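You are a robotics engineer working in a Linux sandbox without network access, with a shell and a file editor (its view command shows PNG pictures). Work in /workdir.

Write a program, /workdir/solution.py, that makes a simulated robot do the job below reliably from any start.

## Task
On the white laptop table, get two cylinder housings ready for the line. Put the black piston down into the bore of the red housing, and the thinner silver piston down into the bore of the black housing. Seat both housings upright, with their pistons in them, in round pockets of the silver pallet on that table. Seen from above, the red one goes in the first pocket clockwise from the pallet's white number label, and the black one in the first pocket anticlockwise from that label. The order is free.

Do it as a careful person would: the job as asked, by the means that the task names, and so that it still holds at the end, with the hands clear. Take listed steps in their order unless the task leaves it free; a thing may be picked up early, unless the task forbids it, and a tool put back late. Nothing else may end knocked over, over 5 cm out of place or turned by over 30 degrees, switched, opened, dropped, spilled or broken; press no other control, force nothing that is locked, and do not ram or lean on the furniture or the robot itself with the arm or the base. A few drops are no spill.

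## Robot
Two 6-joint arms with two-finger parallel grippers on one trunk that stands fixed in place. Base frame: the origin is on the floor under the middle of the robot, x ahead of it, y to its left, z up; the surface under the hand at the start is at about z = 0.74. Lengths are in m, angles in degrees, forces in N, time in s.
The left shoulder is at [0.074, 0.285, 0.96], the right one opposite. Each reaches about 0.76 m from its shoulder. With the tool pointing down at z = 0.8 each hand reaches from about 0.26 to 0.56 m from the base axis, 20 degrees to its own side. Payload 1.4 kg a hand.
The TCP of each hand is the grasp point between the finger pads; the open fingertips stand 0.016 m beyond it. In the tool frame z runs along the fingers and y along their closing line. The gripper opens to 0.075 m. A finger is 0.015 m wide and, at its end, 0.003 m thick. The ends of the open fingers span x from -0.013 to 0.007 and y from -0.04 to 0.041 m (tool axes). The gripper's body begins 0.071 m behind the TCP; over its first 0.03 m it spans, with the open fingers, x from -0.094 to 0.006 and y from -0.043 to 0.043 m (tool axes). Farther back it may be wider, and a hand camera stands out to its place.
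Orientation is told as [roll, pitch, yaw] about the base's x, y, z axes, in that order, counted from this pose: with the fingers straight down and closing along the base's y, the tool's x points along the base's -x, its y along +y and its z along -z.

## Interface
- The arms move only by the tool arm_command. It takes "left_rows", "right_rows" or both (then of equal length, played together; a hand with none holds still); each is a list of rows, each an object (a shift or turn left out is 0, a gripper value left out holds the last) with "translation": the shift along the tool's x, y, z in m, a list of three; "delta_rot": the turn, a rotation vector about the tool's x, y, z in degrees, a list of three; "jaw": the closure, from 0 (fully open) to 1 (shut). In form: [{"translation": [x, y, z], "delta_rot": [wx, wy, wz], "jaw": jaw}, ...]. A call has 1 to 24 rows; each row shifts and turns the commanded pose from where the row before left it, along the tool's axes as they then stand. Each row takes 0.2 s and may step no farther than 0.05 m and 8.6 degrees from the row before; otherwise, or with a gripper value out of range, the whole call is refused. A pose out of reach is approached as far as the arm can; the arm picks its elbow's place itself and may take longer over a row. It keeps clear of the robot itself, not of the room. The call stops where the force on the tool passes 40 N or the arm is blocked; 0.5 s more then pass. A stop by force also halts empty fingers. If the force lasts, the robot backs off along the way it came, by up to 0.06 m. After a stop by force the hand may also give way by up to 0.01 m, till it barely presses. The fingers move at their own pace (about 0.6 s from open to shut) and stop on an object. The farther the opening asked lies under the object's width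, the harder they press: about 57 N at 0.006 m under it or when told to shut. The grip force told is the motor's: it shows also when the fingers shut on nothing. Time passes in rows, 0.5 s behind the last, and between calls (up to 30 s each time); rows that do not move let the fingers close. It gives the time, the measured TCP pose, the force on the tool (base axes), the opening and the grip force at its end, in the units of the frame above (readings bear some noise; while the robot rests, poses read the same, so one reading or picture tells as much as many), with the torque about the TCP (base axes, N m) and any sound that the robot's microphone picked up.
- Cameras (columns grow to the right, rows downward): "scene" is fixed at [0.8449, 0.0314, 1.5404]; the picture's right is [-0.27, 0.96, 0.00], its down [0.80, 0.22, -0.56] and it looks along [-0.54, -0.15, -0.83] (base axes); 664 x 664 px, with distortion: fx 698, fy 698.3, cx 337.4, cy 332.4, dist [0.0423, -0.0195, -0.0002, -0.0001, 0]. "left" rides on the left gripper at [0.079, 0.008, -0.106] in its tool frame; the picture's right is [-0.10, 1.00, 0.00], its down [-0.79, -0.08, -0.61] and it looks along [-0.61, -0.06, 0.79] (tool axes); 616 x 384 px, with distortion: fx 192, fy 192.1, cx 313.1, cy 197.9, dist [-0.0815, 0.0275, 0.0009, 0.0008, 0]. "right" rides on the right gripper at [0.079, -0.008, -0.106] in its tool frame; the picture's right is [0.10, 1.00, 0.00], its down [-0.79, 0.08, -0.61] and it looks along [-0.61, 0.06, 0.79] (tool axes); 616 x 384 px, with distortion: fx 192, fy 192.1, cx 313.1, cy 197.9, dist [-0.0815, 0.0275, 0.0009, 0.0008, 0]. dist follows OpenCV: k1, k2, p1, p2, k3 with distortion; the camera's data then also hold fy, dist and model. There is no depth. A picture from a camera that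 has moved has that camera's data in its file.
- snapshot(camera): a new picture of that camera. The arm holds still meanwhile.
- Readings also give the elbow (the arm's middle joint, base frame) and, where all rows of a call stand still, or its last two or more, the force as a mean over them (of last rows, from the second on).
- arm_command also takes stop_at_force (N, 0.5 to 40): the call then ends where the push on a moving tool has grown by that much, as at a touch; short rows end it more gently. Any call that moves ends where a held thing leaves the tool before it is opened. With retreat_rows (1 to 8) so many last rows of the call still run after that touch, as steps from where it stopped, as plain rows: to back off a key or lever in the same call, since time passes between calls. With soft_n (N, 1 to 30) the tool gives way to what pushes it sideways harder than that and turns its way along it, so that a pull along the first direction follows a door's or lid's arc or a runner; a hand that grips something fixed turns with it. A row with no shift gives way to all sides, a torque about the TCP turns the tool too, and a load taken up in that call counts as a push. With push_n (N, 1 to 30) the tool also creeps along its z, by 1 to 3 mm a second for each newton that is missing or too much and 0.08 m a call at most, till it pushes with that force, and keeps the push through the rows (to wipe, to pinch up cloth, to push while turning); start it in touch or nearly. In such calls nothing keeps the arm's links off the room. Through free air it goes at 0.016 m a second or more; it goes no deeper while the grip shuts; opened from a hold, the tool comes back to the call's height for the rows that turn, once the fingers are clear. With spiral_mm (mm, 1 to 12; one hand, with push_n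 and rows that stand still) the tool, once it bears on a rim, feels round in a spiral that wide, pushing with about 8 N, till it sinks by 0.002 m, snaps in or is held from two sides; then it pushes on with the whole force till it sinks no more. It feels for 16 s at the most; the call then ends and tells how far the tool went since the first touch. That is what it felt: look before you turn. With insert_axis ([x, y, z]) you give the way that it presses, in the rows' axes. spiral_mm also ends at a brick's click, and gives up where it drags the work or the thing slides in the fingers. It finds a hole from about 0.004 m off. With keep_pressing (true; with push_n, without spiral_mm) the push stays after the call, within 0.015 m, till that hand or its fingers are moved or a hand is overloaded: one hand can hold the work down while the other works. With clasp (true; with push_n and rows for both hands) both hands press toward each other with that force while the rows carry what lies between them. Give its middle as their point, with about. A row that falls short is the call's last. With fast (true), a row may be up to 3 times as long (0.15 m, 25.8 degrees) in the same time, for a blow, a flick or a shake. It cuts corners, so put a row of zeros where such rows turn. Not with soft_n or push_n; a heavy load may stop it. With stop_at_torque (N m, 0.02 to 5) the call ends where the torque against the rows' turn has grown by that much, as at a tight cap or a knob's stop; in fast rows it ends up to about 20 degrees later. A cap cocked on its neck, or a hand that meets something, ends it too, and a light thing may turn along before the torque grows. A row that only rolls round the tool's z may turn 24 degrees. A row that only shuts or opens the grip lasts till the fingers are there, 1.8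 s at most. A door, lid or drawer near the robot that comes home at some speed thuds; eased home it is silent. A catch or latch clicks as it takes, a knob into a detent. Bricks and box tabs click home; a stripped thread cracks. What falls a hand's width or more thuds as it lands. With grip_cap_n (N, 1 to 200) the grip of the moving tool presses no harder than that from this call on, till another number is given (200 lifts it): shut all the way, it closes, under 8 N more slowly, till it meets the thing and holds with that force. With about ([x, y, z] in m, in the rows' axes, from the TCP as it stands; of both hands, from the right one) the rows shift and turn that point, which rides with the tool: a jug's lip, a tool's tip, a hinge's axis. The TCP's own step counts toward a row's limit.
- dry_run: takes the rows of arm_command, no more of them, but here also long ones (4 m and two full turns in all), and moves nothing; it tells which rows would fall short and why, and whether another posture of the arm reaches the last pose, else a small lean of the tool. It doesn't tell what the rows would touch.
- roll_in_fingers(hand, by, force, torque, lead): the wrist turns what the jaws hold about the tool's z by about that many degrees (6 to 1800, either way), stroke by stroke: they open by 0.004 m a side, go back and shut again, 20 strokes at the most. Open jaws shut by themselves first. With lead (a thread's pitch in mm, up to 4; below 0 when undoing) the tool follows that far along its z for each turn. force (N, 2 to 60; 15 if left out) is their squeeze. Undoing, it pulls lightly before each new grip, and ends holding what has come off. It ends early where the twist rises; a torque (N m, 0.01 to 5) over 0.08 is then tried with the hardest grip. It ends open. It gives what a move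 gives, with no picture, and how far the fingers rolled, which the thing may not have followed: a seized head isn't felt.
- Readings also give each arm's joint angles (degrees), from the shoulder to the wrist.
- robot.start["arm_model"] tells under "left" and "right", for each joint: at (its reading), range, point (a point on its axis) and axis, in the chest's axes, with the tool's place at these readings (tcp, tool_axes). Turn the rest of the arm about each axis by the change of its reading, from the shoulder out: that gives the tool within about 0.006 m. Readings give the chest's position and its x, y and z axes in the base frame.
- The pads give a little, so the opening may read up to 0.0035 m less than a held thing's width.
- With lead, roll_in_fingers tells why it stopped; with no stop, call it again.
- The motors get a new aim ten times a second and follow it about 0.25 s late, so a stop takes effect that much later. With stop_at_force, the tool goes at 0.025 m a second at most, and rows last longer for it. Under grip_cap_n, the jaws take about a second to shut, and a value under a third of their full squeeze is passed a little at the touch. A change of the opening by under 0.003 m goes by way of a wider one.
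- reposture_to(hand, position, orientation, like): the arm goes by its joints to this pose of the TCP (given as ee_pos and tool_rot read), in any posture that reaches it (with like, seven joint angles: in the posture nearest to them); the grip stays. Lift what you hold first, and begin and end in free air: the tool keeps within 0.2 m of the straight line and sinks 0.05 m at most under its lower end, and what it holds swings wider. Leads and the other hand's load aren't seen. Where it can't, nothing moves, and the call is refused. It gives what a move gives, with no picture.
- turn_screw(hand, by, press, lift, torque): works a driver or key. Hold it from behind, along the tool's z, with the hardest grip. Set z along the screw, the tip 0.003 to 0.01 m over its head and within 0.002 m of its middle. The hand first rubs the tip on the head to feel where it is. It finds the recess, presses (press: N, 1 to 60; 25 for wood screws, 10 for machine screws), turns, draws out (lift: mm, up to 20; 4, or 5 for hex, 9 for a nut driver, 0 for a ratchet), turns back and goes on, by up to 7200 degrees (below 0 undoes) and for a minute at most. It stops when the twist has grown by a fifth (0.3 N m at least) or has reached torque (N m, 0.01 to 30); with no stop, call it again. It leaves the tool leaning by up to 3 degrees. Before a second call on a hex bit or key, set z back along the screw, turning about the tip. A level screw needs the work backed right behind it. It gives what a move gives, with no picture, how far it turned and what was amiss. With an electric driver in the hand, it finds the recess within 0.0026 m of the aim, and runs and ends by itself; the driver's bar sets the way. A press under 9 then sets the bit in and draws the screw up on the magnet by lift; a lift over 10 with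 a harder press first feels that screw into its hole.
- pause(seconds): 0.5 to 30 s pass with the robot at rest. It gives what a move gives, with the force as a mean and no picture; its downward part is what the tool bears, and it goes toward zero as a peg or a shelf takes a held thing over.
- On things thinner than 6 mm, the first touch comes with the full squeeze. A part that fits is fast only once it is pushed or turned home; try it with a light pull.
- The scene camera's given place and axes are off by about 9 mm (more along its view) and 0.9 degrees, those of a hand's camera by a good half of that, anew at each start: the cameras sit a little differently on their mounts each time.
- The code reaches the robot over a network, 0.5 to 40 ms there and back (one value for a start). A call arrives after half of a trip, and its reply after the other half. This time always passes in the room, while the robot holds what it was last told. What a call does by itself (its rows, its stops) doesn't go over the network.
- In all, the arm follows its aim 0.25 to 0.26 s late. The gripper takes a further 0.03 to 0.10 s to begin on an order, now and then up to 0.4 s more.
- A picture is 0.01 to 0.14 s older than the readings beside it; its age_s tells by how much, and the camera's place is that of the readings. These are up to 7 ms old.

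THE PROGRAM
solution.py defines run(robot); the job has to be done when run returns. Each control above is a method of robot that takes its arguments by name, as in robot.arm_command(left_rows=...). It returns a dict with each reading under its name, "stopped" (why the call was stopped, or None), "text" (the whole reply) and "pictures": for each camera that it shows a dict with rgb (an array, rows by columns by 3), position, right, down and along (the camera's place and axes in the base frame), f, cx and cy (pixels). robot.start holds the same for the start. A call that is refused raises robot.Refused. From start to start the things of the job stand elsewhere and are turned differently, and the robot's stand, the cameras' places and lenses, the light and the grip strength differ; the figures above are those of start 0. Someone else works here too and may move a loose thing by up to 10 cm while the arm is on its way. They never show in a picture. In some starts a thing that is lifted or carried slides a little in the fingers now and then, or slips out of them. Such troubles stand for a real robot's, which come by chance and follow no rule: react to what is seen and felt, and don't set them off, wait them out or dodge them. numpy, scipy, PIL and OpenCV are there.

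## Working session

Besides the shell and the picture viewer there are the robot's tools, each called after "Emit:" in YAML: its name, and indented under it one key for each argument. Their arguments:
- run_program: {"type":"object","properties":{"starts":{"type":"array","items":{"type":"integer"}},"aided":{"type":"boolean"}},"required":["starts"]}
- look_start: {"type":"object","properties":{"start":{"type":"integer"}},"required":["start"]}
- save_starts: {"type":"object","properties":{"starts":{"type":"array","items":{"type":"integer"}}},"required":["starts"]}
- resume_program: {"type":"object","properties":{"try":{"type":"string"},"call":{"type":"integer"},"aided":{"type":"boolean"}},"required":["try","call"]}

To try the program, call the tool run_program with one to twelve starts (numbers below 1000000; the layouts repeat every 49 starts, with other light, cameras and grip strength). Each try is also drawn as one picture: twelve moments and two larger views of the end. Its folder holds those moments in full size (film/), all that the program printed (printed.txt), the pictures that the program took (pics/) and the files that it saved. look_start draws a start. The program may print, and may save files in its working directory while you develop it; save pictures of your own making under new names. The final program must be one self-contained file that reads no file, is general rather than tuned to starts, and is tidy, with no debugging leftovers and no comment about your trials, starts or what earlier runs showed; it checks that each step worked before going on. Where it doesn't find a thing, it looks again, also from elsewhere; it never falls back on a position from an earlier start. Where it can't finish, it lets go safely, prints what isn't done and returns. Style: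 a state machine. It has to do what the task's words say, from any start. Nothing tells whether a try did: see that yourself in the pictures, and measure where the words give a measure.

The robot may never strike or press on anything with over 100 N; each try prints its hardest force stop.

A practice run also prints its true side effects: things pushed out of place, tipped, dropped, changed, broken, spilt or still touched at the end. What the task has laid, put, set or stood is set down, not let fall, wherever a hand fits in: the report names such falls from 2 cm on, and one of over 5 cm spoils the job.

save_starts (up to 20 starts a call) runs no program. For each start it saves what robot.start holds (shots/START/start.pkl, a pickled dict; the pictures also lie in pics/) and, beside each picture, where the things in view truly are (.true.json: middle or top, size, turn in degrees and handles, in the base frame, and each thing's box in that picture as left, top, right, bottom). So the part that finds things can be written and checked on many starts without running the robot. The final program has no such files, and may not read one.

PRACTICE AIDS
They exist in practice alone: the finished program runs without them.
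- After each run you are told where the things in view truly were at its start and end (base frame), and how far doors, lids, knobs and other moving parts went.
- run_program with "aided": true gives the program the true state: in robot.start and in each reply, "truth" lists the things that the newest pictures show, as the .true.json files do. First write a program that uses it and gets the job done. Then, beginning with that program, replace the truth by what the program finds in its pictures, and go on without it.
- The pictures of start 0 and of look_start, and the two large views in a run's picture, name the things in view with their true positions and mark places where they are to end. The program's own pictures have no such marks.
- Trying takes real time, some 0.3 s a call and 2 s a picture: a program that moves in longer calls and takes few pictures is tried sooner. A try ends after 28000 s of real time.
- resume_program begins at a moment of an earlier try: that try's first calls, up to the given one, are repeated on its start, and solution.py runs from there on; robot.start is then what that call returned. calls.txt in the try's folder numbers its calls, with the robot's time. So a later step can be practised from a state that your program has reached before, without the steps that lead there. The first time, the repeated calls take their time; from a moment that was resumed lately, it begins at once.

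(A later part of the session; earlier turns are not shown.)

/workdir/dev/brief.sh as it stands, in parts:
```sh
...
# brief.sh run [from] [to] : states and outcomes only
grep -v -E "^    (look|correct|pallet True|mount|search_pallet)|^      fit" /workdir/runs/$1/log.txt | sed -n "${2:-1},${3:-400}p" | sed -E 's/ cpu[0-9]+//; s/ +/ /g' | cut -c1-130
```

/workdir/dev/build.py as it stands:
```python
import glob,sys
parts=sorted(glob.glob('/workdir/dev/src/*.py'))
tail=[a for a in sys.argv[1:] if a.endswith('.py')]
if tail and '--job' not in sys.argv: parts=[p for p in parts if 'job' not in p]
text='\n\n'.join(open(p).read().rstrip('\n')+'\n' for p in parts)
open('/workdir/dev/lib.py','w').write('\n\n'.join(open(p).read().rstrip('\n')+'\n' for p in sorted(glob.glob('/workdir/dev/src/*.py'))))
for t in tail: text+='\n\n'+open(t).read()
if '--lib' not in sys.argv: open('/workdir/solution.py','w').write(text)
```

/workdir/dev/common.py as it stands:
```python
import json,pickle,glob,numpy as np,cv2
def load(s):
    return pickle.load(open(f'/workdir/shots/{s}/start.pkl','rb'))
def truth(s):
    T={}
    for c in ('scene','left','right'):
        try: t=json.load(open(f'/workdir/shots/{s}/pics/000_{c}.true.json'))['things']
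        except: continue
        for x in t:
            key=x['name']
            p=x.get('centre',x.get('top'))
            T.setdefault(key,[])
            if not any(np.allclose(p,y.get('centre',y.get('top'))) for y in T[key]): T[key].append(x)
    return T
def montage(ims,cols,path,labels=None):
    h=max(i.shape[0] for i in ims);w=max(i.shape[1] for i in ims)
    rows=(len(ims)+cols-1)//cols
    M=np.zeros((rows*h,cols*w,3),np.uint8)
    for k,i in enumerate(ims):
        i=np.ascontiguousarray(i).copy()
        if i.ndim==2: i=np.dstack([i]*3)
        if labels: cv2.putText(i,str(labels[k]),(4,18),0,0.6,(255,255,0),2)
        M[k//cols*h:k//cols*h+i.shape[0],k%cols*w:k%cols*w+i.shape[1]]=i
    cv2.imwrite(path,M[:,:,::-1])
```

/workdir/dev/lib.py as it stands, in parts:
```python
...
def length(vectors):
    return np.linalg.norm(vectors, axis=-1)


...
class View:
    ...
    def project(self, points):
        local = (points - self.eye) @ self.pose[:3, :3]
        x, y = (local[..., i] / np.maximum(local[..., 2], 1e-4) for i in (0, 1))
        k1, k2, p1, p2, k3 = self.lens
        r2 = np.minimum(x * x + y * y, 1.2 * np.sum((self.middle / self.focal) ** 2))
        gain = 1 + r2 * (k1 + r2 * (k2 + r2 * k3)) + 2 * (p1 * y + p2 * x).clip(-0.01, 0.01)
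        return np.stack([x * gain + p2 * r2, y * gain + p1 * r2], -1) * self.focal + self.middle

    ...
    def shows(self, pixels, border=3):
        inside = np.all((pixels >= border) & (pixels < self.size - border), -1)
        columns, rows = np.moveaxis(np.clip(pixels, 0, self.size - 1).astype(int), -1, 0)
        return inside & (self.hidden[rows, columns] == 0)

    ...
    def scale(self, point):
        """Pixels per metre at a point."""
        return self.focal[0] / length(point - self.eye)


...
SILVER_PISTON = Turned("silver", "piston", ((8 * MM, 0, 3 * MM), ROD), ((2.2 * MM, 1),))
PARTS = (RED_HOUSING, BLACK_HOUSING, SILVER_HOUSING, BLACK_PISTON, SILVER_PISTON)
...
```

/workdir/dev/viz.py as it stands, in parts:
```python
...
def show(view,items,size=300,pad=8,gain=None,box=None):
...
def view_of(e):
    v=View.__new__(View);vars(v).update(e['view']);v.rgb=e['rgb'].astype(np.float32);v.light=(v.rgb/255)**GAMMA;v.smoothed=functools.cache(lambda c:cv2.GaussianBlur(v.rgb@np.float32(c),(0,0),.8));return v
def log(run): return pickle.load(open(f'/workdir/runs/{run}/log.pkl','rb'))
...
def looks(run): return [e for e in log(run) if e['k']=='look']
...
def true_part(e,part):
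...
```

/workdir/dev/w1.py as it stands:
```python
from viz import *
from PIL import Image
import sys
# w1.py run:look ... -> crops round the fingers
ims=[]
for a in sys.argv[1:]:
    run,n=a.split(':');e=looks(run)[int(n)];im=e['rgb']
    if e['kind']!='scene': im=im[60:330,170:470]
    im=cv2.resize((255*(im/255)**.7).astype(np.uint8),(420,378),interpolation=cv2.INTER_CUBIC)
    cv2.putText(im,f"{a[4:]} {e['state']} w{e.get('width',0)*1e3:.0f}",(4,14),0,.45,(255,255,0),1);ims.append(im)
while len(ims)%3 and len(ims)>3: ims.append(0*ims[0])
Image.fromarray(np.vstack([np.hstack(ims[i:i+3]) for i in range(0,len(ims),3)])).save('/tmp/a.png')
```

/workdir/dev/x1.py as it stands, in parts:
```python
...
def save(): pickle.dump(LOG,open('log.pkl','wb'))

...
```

View /tmp/a.png

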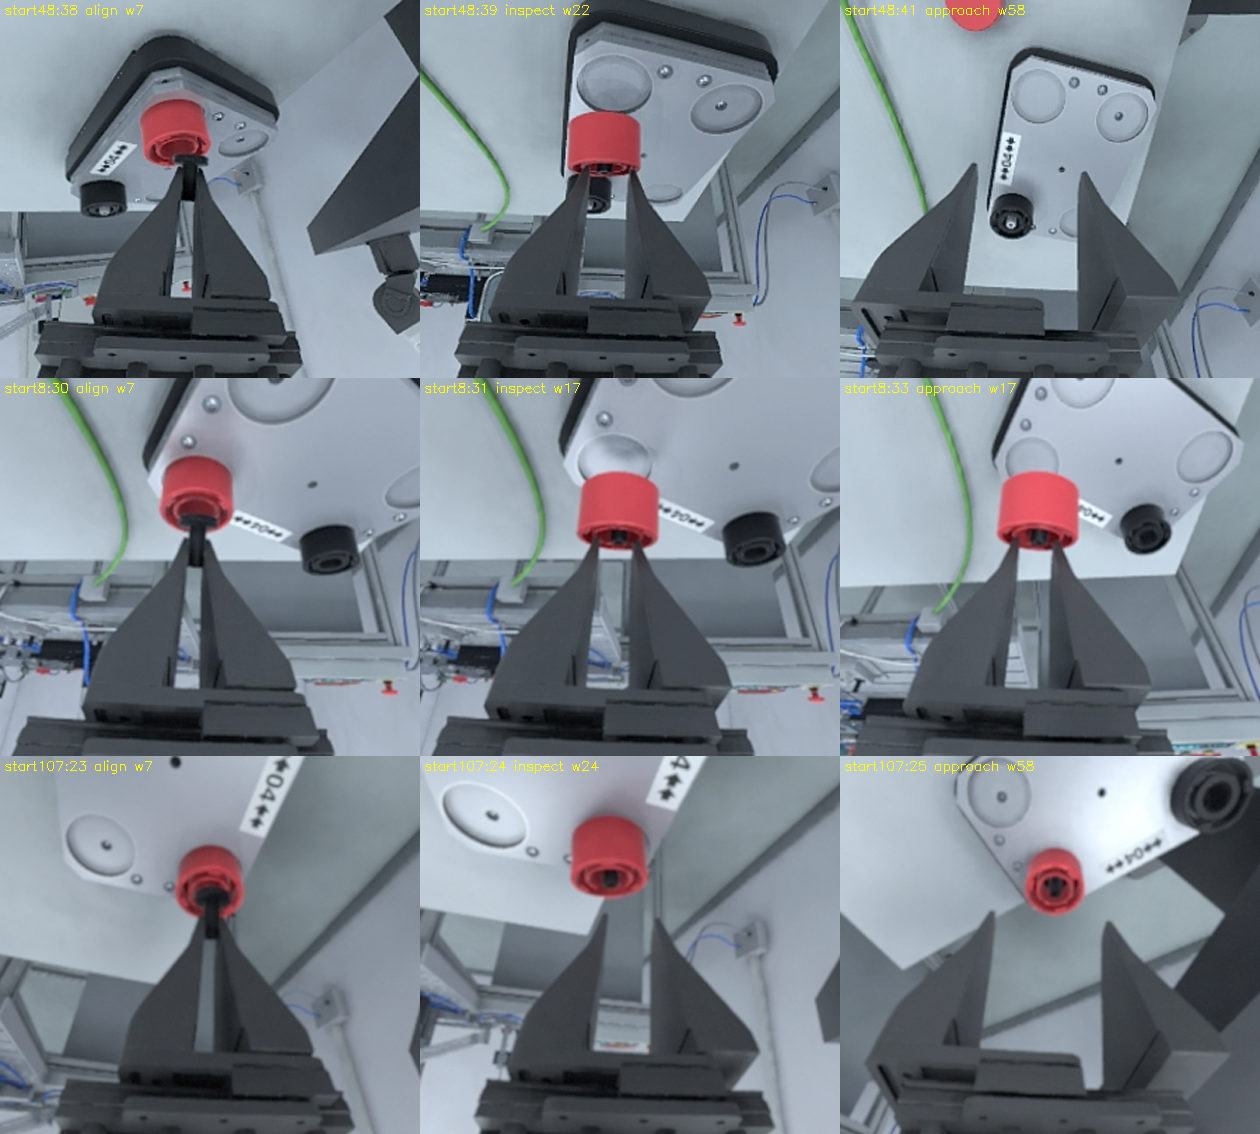

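```bash
cd /workdir/dev; n=$(grep -n "look 24 " ../runs/017_start107/log.txt | cut -d: -f1); sed -n "$n,+48p" ../runs/017_start107/log.txt | grep -v -E "^    correct" | sed -E 's/ cpu[0-9]+//; s/ +/ /g' | cut -c1-150; echo; echo ==== 15; grep -E "^ *[0-9.]+ c[0-9]+|seating|discover|STOP" ../runs/017_start15/log.txt | sed -E 's/ cpu[0-9]+//; s/ +/ /g; s/ w[0-9.]+ q.*//' | awk '{printf "%s | ", $0} END{print ""}' | sed -E 's/ c[0-9]+ / /g; s/housing/h/g; s/piston/p/g' | cut -c1-5000
```

```text
 look 24 right
 pallet True moved [-1.6 2.4 -0.5]
 fit red housing x7 sup 0.52 seen 1.00 ev 29 z 778.5 tilt 8.1
 seating -0.82 TRUE [ 1. -4. 16.] t9
 189.5 c103 choose black piston r w24.5 q[ 59. 23. 113. 11. 2. 3.]
 189.5 c103 approach red housing r w24.5 q[ 59. 23. 113. 11. 2. 3.]
 grasp cost 1.1 lean 5 skew 0 bite 6 away [-0. -0. 1.] at [299.4 33.8 778.5] tilt 8
 look 25 right
 pallet True moved [ 4.9 -2.4 -0.1]
 fit red housing x1 sup 0.58 seen 0.79 ev 25 z 776.9 tilt 9.0
 part True moved [ 2.3 -3.1 -1.7] tilt 9
 look 26 right
 pallet True moved [-0.6 -0. -0.1]
 fit red housing x1 sup 0.49 seen 0.82 ev 21 z 776.9 tilt 8.3
 part True moved [-0.5 0.5 0.1] tilt 8
 look 27 right
 pallet True moved [-1.2 0.7 0.3]
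 fit red housing x1 None
 part False moved [-1.5 0.8 0. ] tilt 8
 202.1 c111 search red housing r w58.3 q[ 61. 50. 74. 57. 2. -37.]
 look 28 right
 discover red housing False False False
 202.1 c112 search red housing r w58.3 q[ 61. 50. 74. 57. 2. -37.]
 look 29 right
 discover red housing False False False
 207.2 c114 search red housing r w58.3 q[58. 32. 83. 54. 0. 2.]
 look 30 scene
 discover red housing False False False
 216.1 c117 search red housing r w58.3 q[-30. -25. 95. 70. 0. 0.]
 look 31 right
 discover red housing False False False
 224.0 c120 search red housing r w58.3 q[-5. 46. 69. 47. -0. 2.]
 look 32 right
 discover red housing False False False
 226.3 c122 search red housing r w58.3 q[11. 33. 92. 43. -0. 2.]
 look 33 right
 discover red housing False False False
 229.1 c124 search red housing r w58.3 q[18. 50. 68. 30. 0. 2.]
 look 34 right
 discover red housing False False False
 233.3 c126 search red housing r w58.3 q[ 44. 21. 112. 36. -0. 3.]
 look 35 right
 discover red housing False False False
 237.7 c128 search red housing r w58.3 q[40. 49. 66. 43. 0. 2.]
 look 36 right

==== 15
 0.0 survey None r |  discover red h True [ 659.7 -212.6 740. ] 0 |  discover black h True [ 370.6 -132.5 759.9] 90 |  discover silver h True [ 549.4 -333.1 740. ] 0 |  discover black p True [ 554.4 -167.9 740. ] 0 |  discover silver p True [ 594.4 -371.1 740. ] 0 |  6.2 choose None r |  6.2 calibrate red h r |  56.0 choose red h r |  56.0 approach red h r |  70.5 grip red h r |  73.6 lift red h r |  75.4 carry red h r |  75.4 put_aside red h r |  87.0 choose red h r |  87.0 approach red h r |  105.0 search red h r |  discover red h False False False |  105.0 search red h r |  discover red h True [345.3 -43.2 740. ] 0 |  109.5 choose red h r |  109.5 approach red h r |  129.3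 search red h r |  discover red h False False False |  138.5 search red h r |  discover red h False False False |  147.9 search red h r |  discover red h False False False |  150.3 search red h r |  discover red h False False False |  153.6 search red h r |  discover red h True [345.6 -43.2 740. ] 0 |  157.7 choose red h r |  157.7 approach red h r |  179.3 grip red h r |  182.4 lift red h r |  183.7 carry red h r |  188.1 align red h r |  194.8 land red h r |  196.6 slide red h r |  203.9 inspect red h r |  seating 1.23 TRUE [ 0. -1. 12.] t0 |  205.9 choose red h r |  243.3 calibrate black h l |  258.7 choose black h l |  258.7 approach black h l |  287.2 choose black h l |  287.2 approach black h l |  321.5 choose black h l |  321.5 approach black h l |  355.1 choose black h l |  355.1 approach black h l |  392.9 choose black h l |  392.9 approach black h l |  432.9 grip black h l |  436.6 lift black h l |  438.1 carry black h l |  445.6 align black h l |  447.8 land black h l |  449.8 slide black h l |  457.0 inspect black h l |  seating 0.67 TRUE [-1. 0. 12.] t0 |  460.9 choose black h l |  460.9 approach black p l |  469.7 choose black p l |  491.8 approach black p r |  506.6 grip black p r |  509.4 lift black p r |  510.9 carry black p r |  515.5 align black p r |  521.4 put_aside black p r |  531.1 choose black p r |  542.8 approach red h l |  556.4 grip red h l |  559.4 lift red h l |  561.0 carry red h l |  563.4 align red h l |  565.5 land red h l |  567.5 slide red h l |  574.5 inspect red h l |  seating 0.67 TRUE [ 1. 0. 12.] t0 |  575.9 choose red h l |  575.9 approach black p l |  590.3 grip black p l |  593.1 lift black p l |  594.6 carry black p l |  598.3 align black p l |  608.7 land black p l |  610.1 slide black p l |  617.8 inspect black p l |  seating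 0.78 TRUE [ 0. 0. 12.] t0 |  619.0 choose black p l |  629.0 approach silver p r |  644.7 grip silver p r |  647.5 lift silver p r |  649.0 carry silver p r |  657.2 align silver p r |  659.6 land silver p r |  661.8 slide silver p r |  668.7 inspect silver p r |  seating 0.32 TRUE [ 1. 0. 12.] t0 |  670.5 choose silver p r |  670.5 inspect black p r |  seating -1.00 TRUE [-1. 0. 12.] t0 |  674.3 search red h r |  discover red h False False False |  674.3 search red h r |  discover red h False False False |  678.6 search red h r |  discover red h True [462.6 204.3 740. ] 0 |  689.6 choose red h r |  695.4 approach red h l |  703.5 search red h l |  discover red h False False False |  709.9 search red h l |  discover red h False False False |  711.6 search red h l |  discover red h False False False |  715.0 search red h l |  discover red h False False False |  718.6 search red h l |  discover red h False False False |  721.7 search red h l |  discover red h False False False |  721.7 search red h l |  discover red h False False False |  730.0 search red h l |  discover red h False False False |  730.0 search red h l |  discover red h False False False |  737.7 search red h l |  discover red h False False False |  744.5 search red h l |  discover red h False False False |  759.0 search red h l |  discover red h False False False |  760.7 search red h l |  discover red h False False False |  764.2 search red h l |  discover red h False False False |  767.8 give_up red h l |  767.8 choose red h l |  767.8 inspect black p l |  seating 0.55 TRUE [-1. 0. 12.] t0 |  772.1 choose black p l |  772.1 finish red h l | 
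```

```bash
cd /workdir/dev; cat > flow.sh <<'E'
#!/bin/bash
# flow.sh run from_t to_t : compact state flow
grep -E "^ *[0-9.]+ c[0-9]+|seating|discover|STOP|part False|pallet False|housing False|piston False" /workdir/runs/$1/log.txt | awk -v a=${2:-0} -v b=${3:-99999} '/^ *[0-9.]+ c[0-9]+/{t=$1} t>=a&&t<=b' | sed -E 's/ cpu[0-9]+//; s/ +/ /g; s/ w[0-9.]+ q.*//; s/^ //; s/\.[0-9] c[0-9]+ / /; s/housing/h/g; s/piston/p/g; s/black /b/g; s/silver /s/g; s/red /r/g; s/False False False/no/; s/moved.*//; s/\[ +/[/; s/discover [a-z]+/disc/' | awk '{printf "%s|", $0} END{print ""}'
E
cat > seg.sh <<'E'
#!/bin/bash
# seg.sh run from_t to_t : the log between two times
awk -v a=$2 -v b=$3 '/^ *[0-9.]+ c[0-9]+/{t=$1} t>=a&&t<=b' /workdir/runs/$1/log.txt | sed -E 's/ cpu[0-9]+//; s/ +/ /g; s/\[ /[/g; s/ \]/]/g; s/\. / /g' | cut -c1-150
E
chmod +x *.sh; ./flow.sh 017_start8 240 720; ./seg.sh 017_start8 670 712
```

```text
246 choose rh r|246 approach rh r|264 grip rh r|268 lift rh r|269 carry rh r|276 align rh r|281 land rh r|283 slide rh r|289 align rh r|298 land rh r|299 slide rh r|307 inspect rh r|seating -0.74 TRUE [-1. 1. 15.] t8|314 choose rh r|314 approach rh r|330 grip rh r|333 lift rh r|335 carry rh r|339 align rh r|349 land rh r|350 slide rh r|357 inspect rh r|seating 0.54 TRUE [0. 1. 12.] t0|358 choose rh r|358 search sp r|disc True [656.6 -434.8 745.8] 47|369 choose sp r|369 approach sp r|382 choose sp r|382 approach sp r|386 choose sp r|386 approach sp r|390 choose sp r|390 search sp r|disc True [267.1 -242.8 764. ] 0|403 choose sp r|403 approach sp r|423 choose sp r|423 approach sp r|449 choose sp r|449 approach sp r|477 choose sp r|477 approach sp r|508 grip sp r|514 choose sp r|514 approach sp r|532 choose sp r|532 approach sp r|561 grip sp r|567 choose sp r|567 approach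 sp r|595 choose sp r|595 approach sp r|622 choose sp r|622 approach sp r|STOP/SOUND None ["right hand out of reach, approached as far as the arm can: row 23 (row 23: the arm would meet the robot's body; short by 0.002 m and 3.0 degrees)"] [1.0, 1.5, -0.2]|657 recover sp r|659 choose sp r|659 approach sp r|698 give_up sp r|698 choose sp r|698 inspect bp r|pallet False |707 find_pallet bp r|709 find_pallet bp r|718 choose bp r|718 inspect bp r|pallet False |
 698.1 c290 give_up silver piston r w24.2 q[-20 16 148 33 -39 78.]
 698.1 c290 choose silver piston r w24.2 q[-20 16 148 33 -39 78.]
 698.1 c290 inspect black piston r w24.2 q[-20 16 148 33 -39 78.]
 look 70 right
 pallet False moved [0 0 0.]
 707.5 c293 find_pallet black piston r w23.7 q[35 41 92 29 -0 -0.]
 look 71 right
 search_pallet 0.23 [461.3 73.6 762.1] -68
 709.9 c295 find_pallet black piston r w24.1 q[44 45 74 58 -2 0.]
 look 72 scene
 search_pallet 0.61 [390.6 47.6 784.7] 21
```

```bash
cd /workdir/dev; ./seg.sh 017_start8 357 700 | grep -E "correct|fit silver|grasp cost" | sed -E 's/correct sup [0-9.]+ ev [0-9]+//' | head -60; python w1.py 017_start8:51 017_start8:52 017_start8:56 017_start8:58 017_start8:62 017_start8:68
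```

```text
  dev [-0 -0.1 0.2] offs [-0.6 0.1 0.3 2.4 3.7 1.2 8.7 11.]
 grasp cost 2.2 lean 80 skew 0 bite 6 away [-0.4 0.2 0.9] at [656.6 -434.8 745.8] tilt 47
 fit silver piston x1 None
 fit silver piston x24 sup 0.41 seen 1.00 ev 20 z 734.7 tilt 17.6
  dev [7.7] offs [-0.6 -0.4 0 2.3 3.7 1.2 8.7 11.]
 grasp cost 0.2 lean 45 skew 0 bite 6 away [-0.2 -0.2 1.] at [673.4 -436.7 742.4] tilt 18
 fit silver piston x1 sup 0.32 seen 1.00 ev 11 z 739.9 tilt 1.2
 fit silver piston x48 sup 0.39 seen 1.00 ev 18 z 741.7 tilt 20.4
  dev [1.1] offs [-0.6 -0.4 0 2.3 3.6 1.3 8.7 11.]
 grasp cost 0.4 lean 55 skew -0 bite 6 away [-0.2 -0.2 1.] at [671.5 -438.3 742.8] tilt 20
 fit silver piston x1 sup 0.31 seen 1.00 ev 10 z 737.3 tilt 1.8
 fit silver piston x48 sup 0.41 seen 1.00 ev 19 z 745.9 tilt 107.1
  dev [4.9] offs [-0.6 -0.5 -0 1.3 4 0.8 8.7 11.]
 grasp cost 1.9 lean 30 skew 8 bite 6 away [0.1 0 1.] at [267.1 -242.8 764.] tilt 0
 fit silver piston x1 None
 fit silver piston x24 sup 0.31 seen 1.00 ev 11 z 777.2 tilt 104.0
  dev [-3.6] offs [-0.6 -0.2 0.7 1.1 4.1 0.8 8.8 11.1]
 grasp cost 27.2 lean -125 skew -8 bite 3 away [-0 0 1.] at [270.1 -252.5 773.4] tilt 103
 fit silver piston x1 None
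 fit silver piston x24 sup 0.48 seen 1.00 ev 22 z 763.9 tilt 104.2
  dev [9.8] offs [-0.6 -2.3 1.9 3 5 0.6 8.9 11.1]
 grasp cost 25.9 lean 70 skew -45 bite 3 away [0 0 1.] at [261.6 -248.5 773.3] tilt 103
 fit silver piston x1 None
 fit silver piston x24 sup 0.48 seen 1.00 ev 20 z 767.5 tilt 107.4
  dev [7.5] offs [-0.6 -2.6 2.4 4 2.9 0.4 8.9 11.1]
 grasp cost 25.9 lean -130 skew 8 bite 3 away [-0 0 1.] at [254.9 -227.8 775.6] tilt 109
 fit silver piston x1 None
 fit silver piston x24 sup 0.57 seen 0.91 ev 24 z 773.4 tilt 108.7
  dev [2.1] offs [-0.6 -2.9 2.1 4.3 3.2 0.4 8.9 11.1]
 fit silver piston x1 sup 0.55 seen 0.87 ev 22 z 774.0 tilt 114.3
  dev [3.5] offs [-0.6 -4.7 3.2 3.3 3.3 0.4 9 11.2]
 fit silver piston x1 sup 0.53 seen 0.87 ev 21 z 778.5 tilt 115.1
  dev [-0.7] offs [-0.6 -4.5 2.8 3.4 3.2 0.4 9 11.2]
 grasp cost 26.6 lean -135 skew 8 bite 3 away [0 -0 1.] at [257.3 -235 777.8] tilt 115
 fit silver piston x1 sup 0.31 seen 0.63 ev 6 z 765.4 tilt 1.8
 fit silver piston x48 sup 0.46 seen 1.00 ev 20 z 770.3 tilt 103.1
  dev [3.] offs [-0.6 -4.4 1.7 3.2 3 0.2 9 11.1]
 grasp cost 28.2 lean -125 skew -8 bite 3 away [0 -0 1.] at [261.6 -230.1 773.8] tilt 104
 fit silver piston x1 None
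 fit silver piston x24 sup 0.49 seen 0.92 ev 21 z 769.4 tilt 104.4
  dev [4.4] offs [-0.6 -5.1 0.8 2.4 2 0.2 9 11.1]
 fit silver piston x1 sup 0.48 seen 1.00 ev 22 z 770.5 tilt 107.5
  dev [4.5] offs [-0.6 -7.1 1.9 1 1 0.1 9.1 11.2]
 fit silver piston x1 sup 0.49 seen 0.89 ev 19 z 783.2 tilt 115.4
  dev [-5.3] offs [-0.6 -5.7 -0.1 0.9 1.9 0.6 9 11.2]
 grasp cost 26.3 lean -120 skew 0 bite 3 away [0 -0 1.] at [286.4 -216.9 778.] tilt 116
 fit silver piston x1 None
 fit silver piston x24 sup 0.39 seen 1.00 ev 13 z 772.1 tilt 116.5
  dev [6.2] offs [-0.6 -6.2 -1.4 -0.3 1.8 0.6 9 11.1]
 grasp cost 5.4 lean 80 skew 8 bite 3 away [0.1 0 1.] at [302.5 -234.8 778.4] tilt 117
 fit silver piston x1 None
 fit silver piston x24 sup 0.55 seen 0.86 ev 21 z 771.7 tilt 98.0
  dev [0.6] offs [-0.6 -6.2 -1.4 -0.2 1.9 0.6 9 11.1]
 grasp cost 19.8 lean 65 skew -35 bite 3 away [0.1 -0 1.] at [295.2 -205 772.3] tilt 98
 grasp cost 21.3 lean 65 skew -35 bite 3 away [0.1 -0 1.] at [295.2 -205 772.3] tilt 98
 fit silver piston x1 None
 fit silver piston x24 sup 0.46 seen 1.00 ev 21 z 774.3 tilt 89.8
  dev [-2.3] offs [-0.6 -5.9 -1.2 -0.2 2.3 0.7 9 11.1]
```

View /workdir/runs/017_start8/film.png

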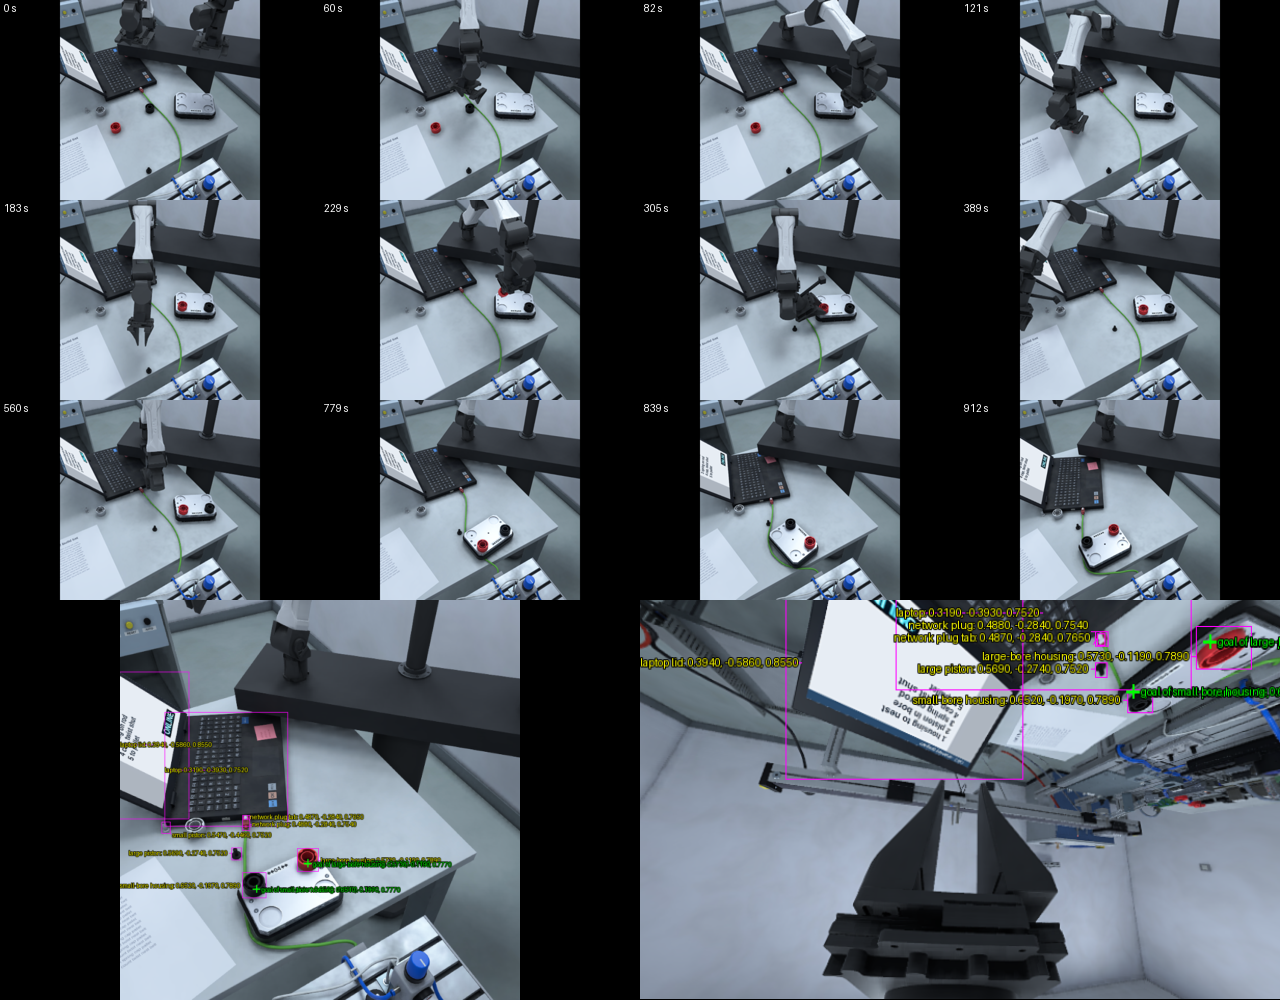

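```bash
cd /workdir/dev; ./seg.sh 017_start15 75 110 | grep -v -E "^ look" | cut -c1-120 | head -34;  ./seg.sh 017_start15 243 400 | grep -E "grasp cost|part " | cut -c1-120; ./seg.sh 017_start15 515 521 | cut -c1-150;  ./seg.sh 017_start15 670 671 | cut -c1-150; grep -n -B4 -E "part False|housing False|seating -1" ../runs/017_start15/log.txt | grep look
```

```text
 75.4 c27 carry red housing r w39.6 q[7 56 75 3 -1 -1.]
 75.4 c27 put_aside red housing r w39.6 q[7 56 75 3 -1 -1.]
 87.0 c33 choose red housing r w58.4 q[40 20 136 -13 -1 -1.]
 87.0 c33 approach red housing r w58.4 q[40 20 136 -13 -1 -1.]
 grasp cost 3.0 lean 50 skew 0 bite 6 away [0 0 1.] at [343.5 -44.2 740.] tilt 0
 fit red housing x1 sup 0.59 seen 1.00 ev 45 z 738.9 tilt 1.6
 fit red housing x48 None
 correct sup 0.59 ev 45 dev [1.6] offs [0.8 0.1 -1 -2.9 0.9 0.8 -15.3 0.7]
 part True moved [5.2 3.3 0.] tilt 0
 fit black housing x1 sup 0.64 seen 1.00 ev 27 z 760.5 tilt 88.6
 fit red housing x1 sup 0.48 seen 1.00 ev 35 z 740.3 tilt 0.3
 correct sup 0.48 ev 35 dev [-0.2] offs [0.8 0.2 -1.1 -2.8 0.9 0.8 -15.3 0.7]
 part True moved [1.5 0.5 0.] tilt 0
 fit red housing x1 None
 part False moved [0 0 0.] tilt 0
 105.0 c41 search red housing r w58.4 q[39 30 145 -42 -1 -1.]
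 discover red housing False False False
 105.0 c42 search red housing r w58.4 q[39 30 145 -42 -1 -1.]
 discover red housing True [345.3 -43.2 740.] 0
 109.5 c44 choose red housing r w58.4 q[40 33 92 48 -1 0.]
 109.5 c44 approach red housing r w58.4 q[40 33 92 48 -1 0.]
 grasp cost 2.9 lean 50 skew 0 bite 6 away [0 0 1.] at [345.3 -43.2 740.] tilt 0
 fit red housing x1 sup 0.60 seen 1.00 ev 47 z 740.6 tilt 1.9
 fit red housing x48 sup 0.41 seen 1.00 ev 14 z 754.2 tilt 99.1
 correct sup 0.60 ev 47 dev [0.1] offs [0.8 0.2 -1.1 -2.8 0.9 0.8 -15.3 0.7]
 part True moved [4.4 1.6 0.] tilt 0
 fit black housing x1 sup 0.69 seen 1.00 ev 32 z 760.4 tilt 87.8
 fit red housing x1 sup 0.46 seen 1.00 ev 31 z 740.0 tilt 0.4
 correct sup 0.46 ev 31 dev [0.2] offs [0.8 0.1 -1 -2.9 0.9 0.8 -15.3 0.7]
 part True moved [0.7 0.7 0.] tilt 0
 fit red housing x1 None
 part False moved [0 0 0.] tilt 0
 grasp cost 4.2 lean 60 skew -0 bite 6 away [-0.2 0.2 1.] at [377.9 -128.5 759.9] tilt 88
 part True moved [11.1 8.1 -0.] tilt 87
 grasp cost 4.3 lean 60 skew 0 bite 6 away [-0.2 0.2 1.] at [389 -120.4 759.9] tilt 87
 part True moved [-18.2 -12.6 0.] tilt 90
 grasp cost 4.4 lean 55 skew -8 bite 6 away [-0.2 0.2 1.] at [370.9 -133 759.9] tilt 90
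 part True moved [18.4 13.5 -0.1] tilt 85
 grasp cost 4.1 lean 60 skew -0 bite 6 away [-0.2 0.2 1.] at [389.2 -119.5 759.8] tilt 85
 part True moved [-18.9 -13.9 0.4] tilt 91
 grasp cost 4.5 lean 55 skew -8 bite 6 away [-0.2 0.2 1.] at [370.3 -133.4 760.2] tilt 91
 part True moved [-0.5 0.8 -0.3] tilt 87
 part True moved [-1.4 0.2 0.6] tilt 91
 part True moved [0.2 -1 -0.4] tilt 90
 515.5 c176 align black piston r w7.3 q[46 53 69 10 -1 0.]
 look 48 right
 hold [11.8 0.2 24.5] lean 37.8 change [0 -0 -0.1] 0.1 est [-0.8 0.2 68.6] t14 TRUE [-4 -5 61.] t11
 correct sup 0.64 ev 89 dev [-6.5 -0.5 0.6] offs [0.8 0.4 -0.3 -2.9 0.9 0.3 -15.4 0.9]
 pallet True moved [-1.4 1.9 -0.7]
 housing True [-0.9 -1.3 -0.5] tilt 0.2
 look 49 right
 hold [11.9 0.3 24.5] lean 39.4 change [0.1 0.1 -0.1] 1.6 est [1 -1.3 42.4] t12 TRUE [-2 -3 43.] t12
 correct sup 0.64 ev 89 dev [0.4 -0.1 -0.1] offs [0.8 0.2 -0 -2.9 1 0.2 -15.4 0.9]
 pallet True moved [0.5 -1.8 -0.]
 housing False [-0.9 -1.3 -0.5] tilt 0.2
 670.5 c281 choose silver piston r w24.4 q[52 53 57 47 -1 -0.]
 670.5 c281 inspect black piston r w24.4 q[52 53 57 47 -1 -0.]
 look 71 right
 correct sup 0.58 ev 74 dev [-1.9 -0.1 -0.] offs [0.8 0.4 -0.3 -2.8 1 0.3 -15.4 0.8]
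 pallet True moved [1.8 0.3 -0.5]
 fit red housing x7 None
 seating -1.00 TRUE [-1 0 12.] t0
59-    look 11 right
63-    look 12 right
81-    look 16 right
85-    look 17 scene
88-    look 18 right
91-    look 19 right
94-    look 20 right
270-    look 49 right
422-    look 71 right
428-    look 72 right
431-    look 73 right
439-    look 75 left
445-    look 76 left
448-    look 77 left
451-    look 78 left
454-    look 79 left
457-    look 80 left
460-    look 81 left
463-    look 82 left
466-    look 83 left
469-    look 84 left
472-    look 85 scene
475-    look 86 left
478-    look 87 left
481-    look 88 left
484-    look 89 left
```

```bash
cd /workdir/dev; python build.py --lib; cat > w2.py <<'E'
from viz import *
from PIL import Image
import sys
# w2.py run:look:part ... -> overlay of the believed pose of that part
ims=[]
for a in sys.argv[1:]:
    run,n,p=a.split(':');e=looks(run)[int(n)];v=view_of(e);part=[x for x in PARTS if x.colour[0]+x.kind[0]==p][0]
    pose=e['parts'].get(str(part))
    if pose is None: pose=e['tool']@e['hold']
    im=show(v,[(part,pose)],size=300,pad=14).copy()
    cv2.putText(im,f"{a[9:]} {e['state']}",(4,14),0,.45,(255,255,0),1);ims.append(im)
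while len(ims)%4 and len(ims)>4: ims.append(0*ims[0])
Image.fromarray(np.vstack([np.hstack(ims[i:i+4]) for i in range(0,len(ims),4)])).save('/tmp/a.png')
E
python w2.py 017_start15:10:rh 017_start15:11:rh 017_start15:49:rh 017_start15:71:rh 017_start15:33:bh 017_start15:34:bh 017_start107:26:rh 017_start107:27:rh
```

```text
(no output)
```

View /tmp/a.png

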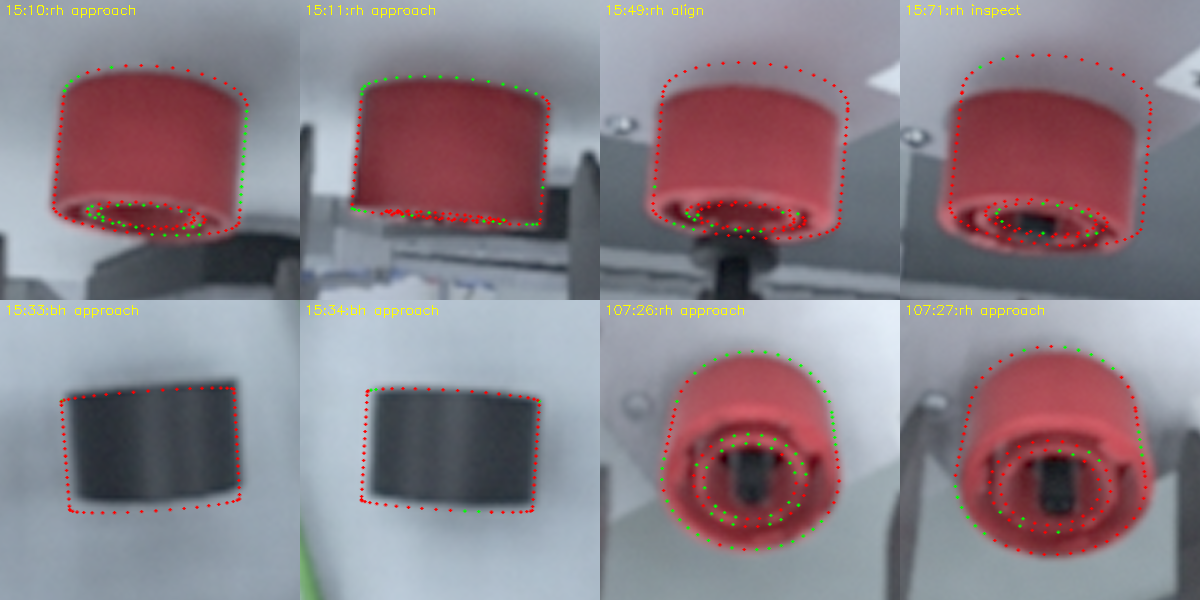

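```bash
cd /workdir/dev; ./flow.sh 017_start44 130 | cut -c1-1800; grep -A3 -m2 "STOP" ../runs/017_start44/log.txt | cut -c1-260; ./seg.sh 017_start44 139 156 | grep -v "^ look" | head -12; ./seg.sh 017_start36 50 76 | grep -v -E "^ look|correct" | cut -c1-170
```

```text
130 slide rh r|137 inspect rh r|seating 0.63 TRUE [0. 1. 12.] t0|138 choose rh r|138 approach sp r|part False |152 search sp r|disc no|152 search sp r|disc True [502.7 -361.4 740. ] 0|161 choose sp r|161 approach sp r|174 choose sp r|174 approach sp r|204 choose sp r|204 approach sp r|part False |224 search sp r|disc True [451.3 106.5 781. ] 0|231 choose sp r|231 approach sp r|part False |251 search sp r|disc True [506.5 -360.6 740. ] 0|257 choose sp r|257 approach sp r|part False |269 search sp r|disc no|274 search sp r|disc no|280 search sp r|disc True [410.6 -2.7 789.4] 100|286 choose sp r|286 approach sp r|pallet False |324 grip sp r|331 choose sp r|331 approach sp r|358 grip sp r|365 choose sp r|365 approach sp r|385 choose sp r|385 approach sp r|pallet False |pallet False |411 grip sp r|416 choose sp r|416 approach sp r|part False |445 search sp r|disc True [414.3 118. 790.1] 103|451 choose sp r|451 approach sp r|480 choose sp r|495 calibrate sp l|509 choose sp l|520 approach bp r|part False |527 search bp r|disc True [615.9 -195.9 740. ] 0|527 choose bp r|540 approach sp l|554 choose sp l|566 approach bp r|578 grip bp r|581 lift bp r|582 carry bp r|587 align bp r|590 land bp r|592 slide bp r|600 inspect bp r|seating 0.68 TRUE [-1. -1. 12.] t0|601 choose bp r|601 search sp r|disc no|612 search sp r|STOP/SOUND None ["right hand out of reach, approached as far as the arm can: row 18 (row 18: the arm would meet the robot's body; short by 0.01 m and 2.0 degrees)"] [2.8, 0.1, 3.1]|624 recover sp r|STOP/SOUND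 None ["right hand out of reach, approached as far as the arm can: row 1 (row 1: the arm would meet the robot's body; short by 0.009 m and 0.0 degrees)"] [2.1, 0.8, 1.5]|626 recover sp r|STOP/SOUND None ["right hand out of reach, approached as far as the arm can: ro
    STOP/SOUND None ["right hand out of reach, approached as far as the arm can: row 18 (row 18: the arm would meet the robot's body; short by 0.01 m and 2.0 degrees)"] [2.8, 0.1, 3.1]
 624.4 c231 recover silver piston r w23.9 q[ 70. -36. 135.  72.  -0.  -6.] cpu292
    STOP/SOUND None ["right hand out of reach, approached as far as the arm can: row 1 (row 1: the arm would meet the robot's body; short by 0.009 m and 0.0 degrees)"] [2.1, 0.8, 1.5]
 626.1 c233 recover silver piston r w23.9 q[ 70. -36. 135.  72.  -0.  -6.] cpu292
    STOP/SOUND None ["right hand out of reach, approached as far as the arm can: row 1 (row 1: the arm would meet the robot's body; short by 0.008 m and 0.0 degrees)"] [2.3, 1.1, 1.0]
 627.8 c235 recover silver piston r w23.9 q[ 70. -35. 135.  72.  -0.  -6.] cpu292
 152.7 c74 search silver piston r w24.1 q[4 38 99 21 46 52.]
 discover silver piston False False False
 152.7 c75 search silver piston r w24.1 q[4 38 99 21 46 52.]
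 discover silver piston True [502.7 -361.4 740.] 0
 50.3 c11 choose black housing r w74.9 q[36 34 95 48 0 -17.]
 50.3 c11 approach black housing r w74.9 q[36 34 95 48 0 -17.]
 grasp cost 0.8 lean 5 skew 0 bite 6 away [0 0 1.] at [418.6 -236 740.] tilt 0
 fit black housing x1 sup 0.77 seen 1.00 ev 57 z 740.6 tilt 2.8
 fit black housing x48 sup 0.76 seen 1.00 ev 58 z 741.0 tilt 3.2
 part True moved [-1 -2.8 0.] tilt 0
 fit black housing x1 sup 0.71 seen 1.00 ev 53 z 740.0 tilt 2.8
 part True moved [0.7 -0.1 0.] tilt 0
 fit black housing x1 sup 0.63 seen 1.00 ev 46 z 740.2 tilt 2.8
 part True moved [0.2 2.6 0.] tilt 0
 61.3 c19 grip black housing r w57.9 q[10 41 101 36 -0 -1.]
 grasp error (tool) [2.3 -0.7 0.4]
 STOP/SOUND stopped in row 1 (right hand): the force on the tool passed its limit at 40 N (the readings are from after the stop); the commanded pose i
 63.3 c21 recover black housing r w39.2 q[10 40 100 36 -0 -1.]
 STOP/SOUND stopped in row 2 (right hand): the held thing left the tool; the commanded pose is now the measured one [] [0.5, 0.8, 0.7]
 64.3 c22 recover black housing r w39.8 q[10 40 100 35 -0 -1.]
 66.3 c24 choose black housing r w39.7 q[10 38 98 40 -0 -1.]
 66.3 c24 approach black housing r w39.7 q[10 38 98 40 -0 -1.]
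 grasp cost 1.1 lean 5 skew 0 bite 6 away [0 0 1.] at [418.5 -236.4 740.] tilt 0
 fit black housing x1 sup 0.69 seen 1.00 ev 49 z 742.0 tilt 1.1
 fit black housing x48 sup 0.69 seen 1.00 ev 49 z 742.5 tilt 1.1
 part True moved [-7.4 -8.4 0.] tilt 0
 fit black housing x1 sup 0.64 seen 1.00 ev 45 z 739.4 tilt 1.7
 part True moved [1.1 -1.4 0.] tilt 0
 fit black housing x1 sup 0.53 seen 1.00 ev 35 z 739.2 tilt 2.7
 part True moved [0.1 1.4 0.] tilt 0
```

```bash
cd /workdir/dev; ls ../runs | tr '\n' ' '; cat > sp0.py <<'E'
from viz import *
import glob
from PIL import Image
runs=[r.split('/')[-2] for r in sorted(glob.glob('/workdir/runs/01[2-9]_*/log.pkl'))]
D=[]
for run in runs:
    try: L=looks(run)
    except Exception as x: print(run,x);continue
    last=None
    for e in L:
        if 'tool' not in e and e['kind']!='scene' or e.get('cell') is None: continue
        t=true_part(e,SILVER_PISTON)
        if t is not None: last=t
        if last is None or last['centre'][2]>.756: continue
        if run=='017_start8' and e['n']>51: continue
        v=view_of(e);c=np.array(last['centre']);px=v.project(c)
        D.append(dict(run=run,n=e['n'],c=c,seen=t is not None and bool(v.shows(px)),d=length(c-v.eye),kind=e['kind'],state=e['state'],part=e['part'],e=e))
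print(len(D),sum(d['seen'] for d in D));pickle.dump(D,open('/tmp/sp.pkl','wb'))
S=[d for d in D if d['seen'] and d['kind']!='scene' and d['d']<.26];S.sort(key=lambda d:d['d']);print(len(S))
ims=[]
for d in S[::max(1,len(S)//40)][:40]:
    v=view_of(d['e']);px=v.project(d['c']);h=v.scale(d['c'])*.024;z=150/(2*h)
    im=cv2.warpAffine(v.rgb,np.float32([[z,0,-(px[0]-h)*z],[0,z,-(px[1]-h)*z]]),(150,150),flags=cv2.INTER_CUBIC).clip(0,255).astype(np.uint8)
    cv2.putText(im,f"{d['run'][9:]}:{d['n']} {d['d']*100:.0f}",(2,12),0,.4,(255,255,0),1);ims.append(im)
while len(ims)%8: ims.append(0*ims[0])
Image.fromarray(np.vstack([np.hstack(ims[i:i+8]) for i in range(0,len(ims),8)])).save('/tmp/a.png')
E
python sp0.py
```

```text
002_start1 005_start0 006_start0 007_start10 007_start2 007_start26 007_start35 008_start2 008_start26 008_start35 009_start2 009_start35 010_start2 010_start35 011_start13 011_start2 011_start26 011_start35 012_start0 012_start2 012_start26 012_start35 013_start13 013_start26 013_start35 014_start0 014_start1 014_start12 014_start2 014_start26 014_start35 015_start12 016_start101 016_start107 017_start107 017_start15 017_start24 017_start31 017_start36 017_start44 017_start48 017_start8 852 393
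232
```

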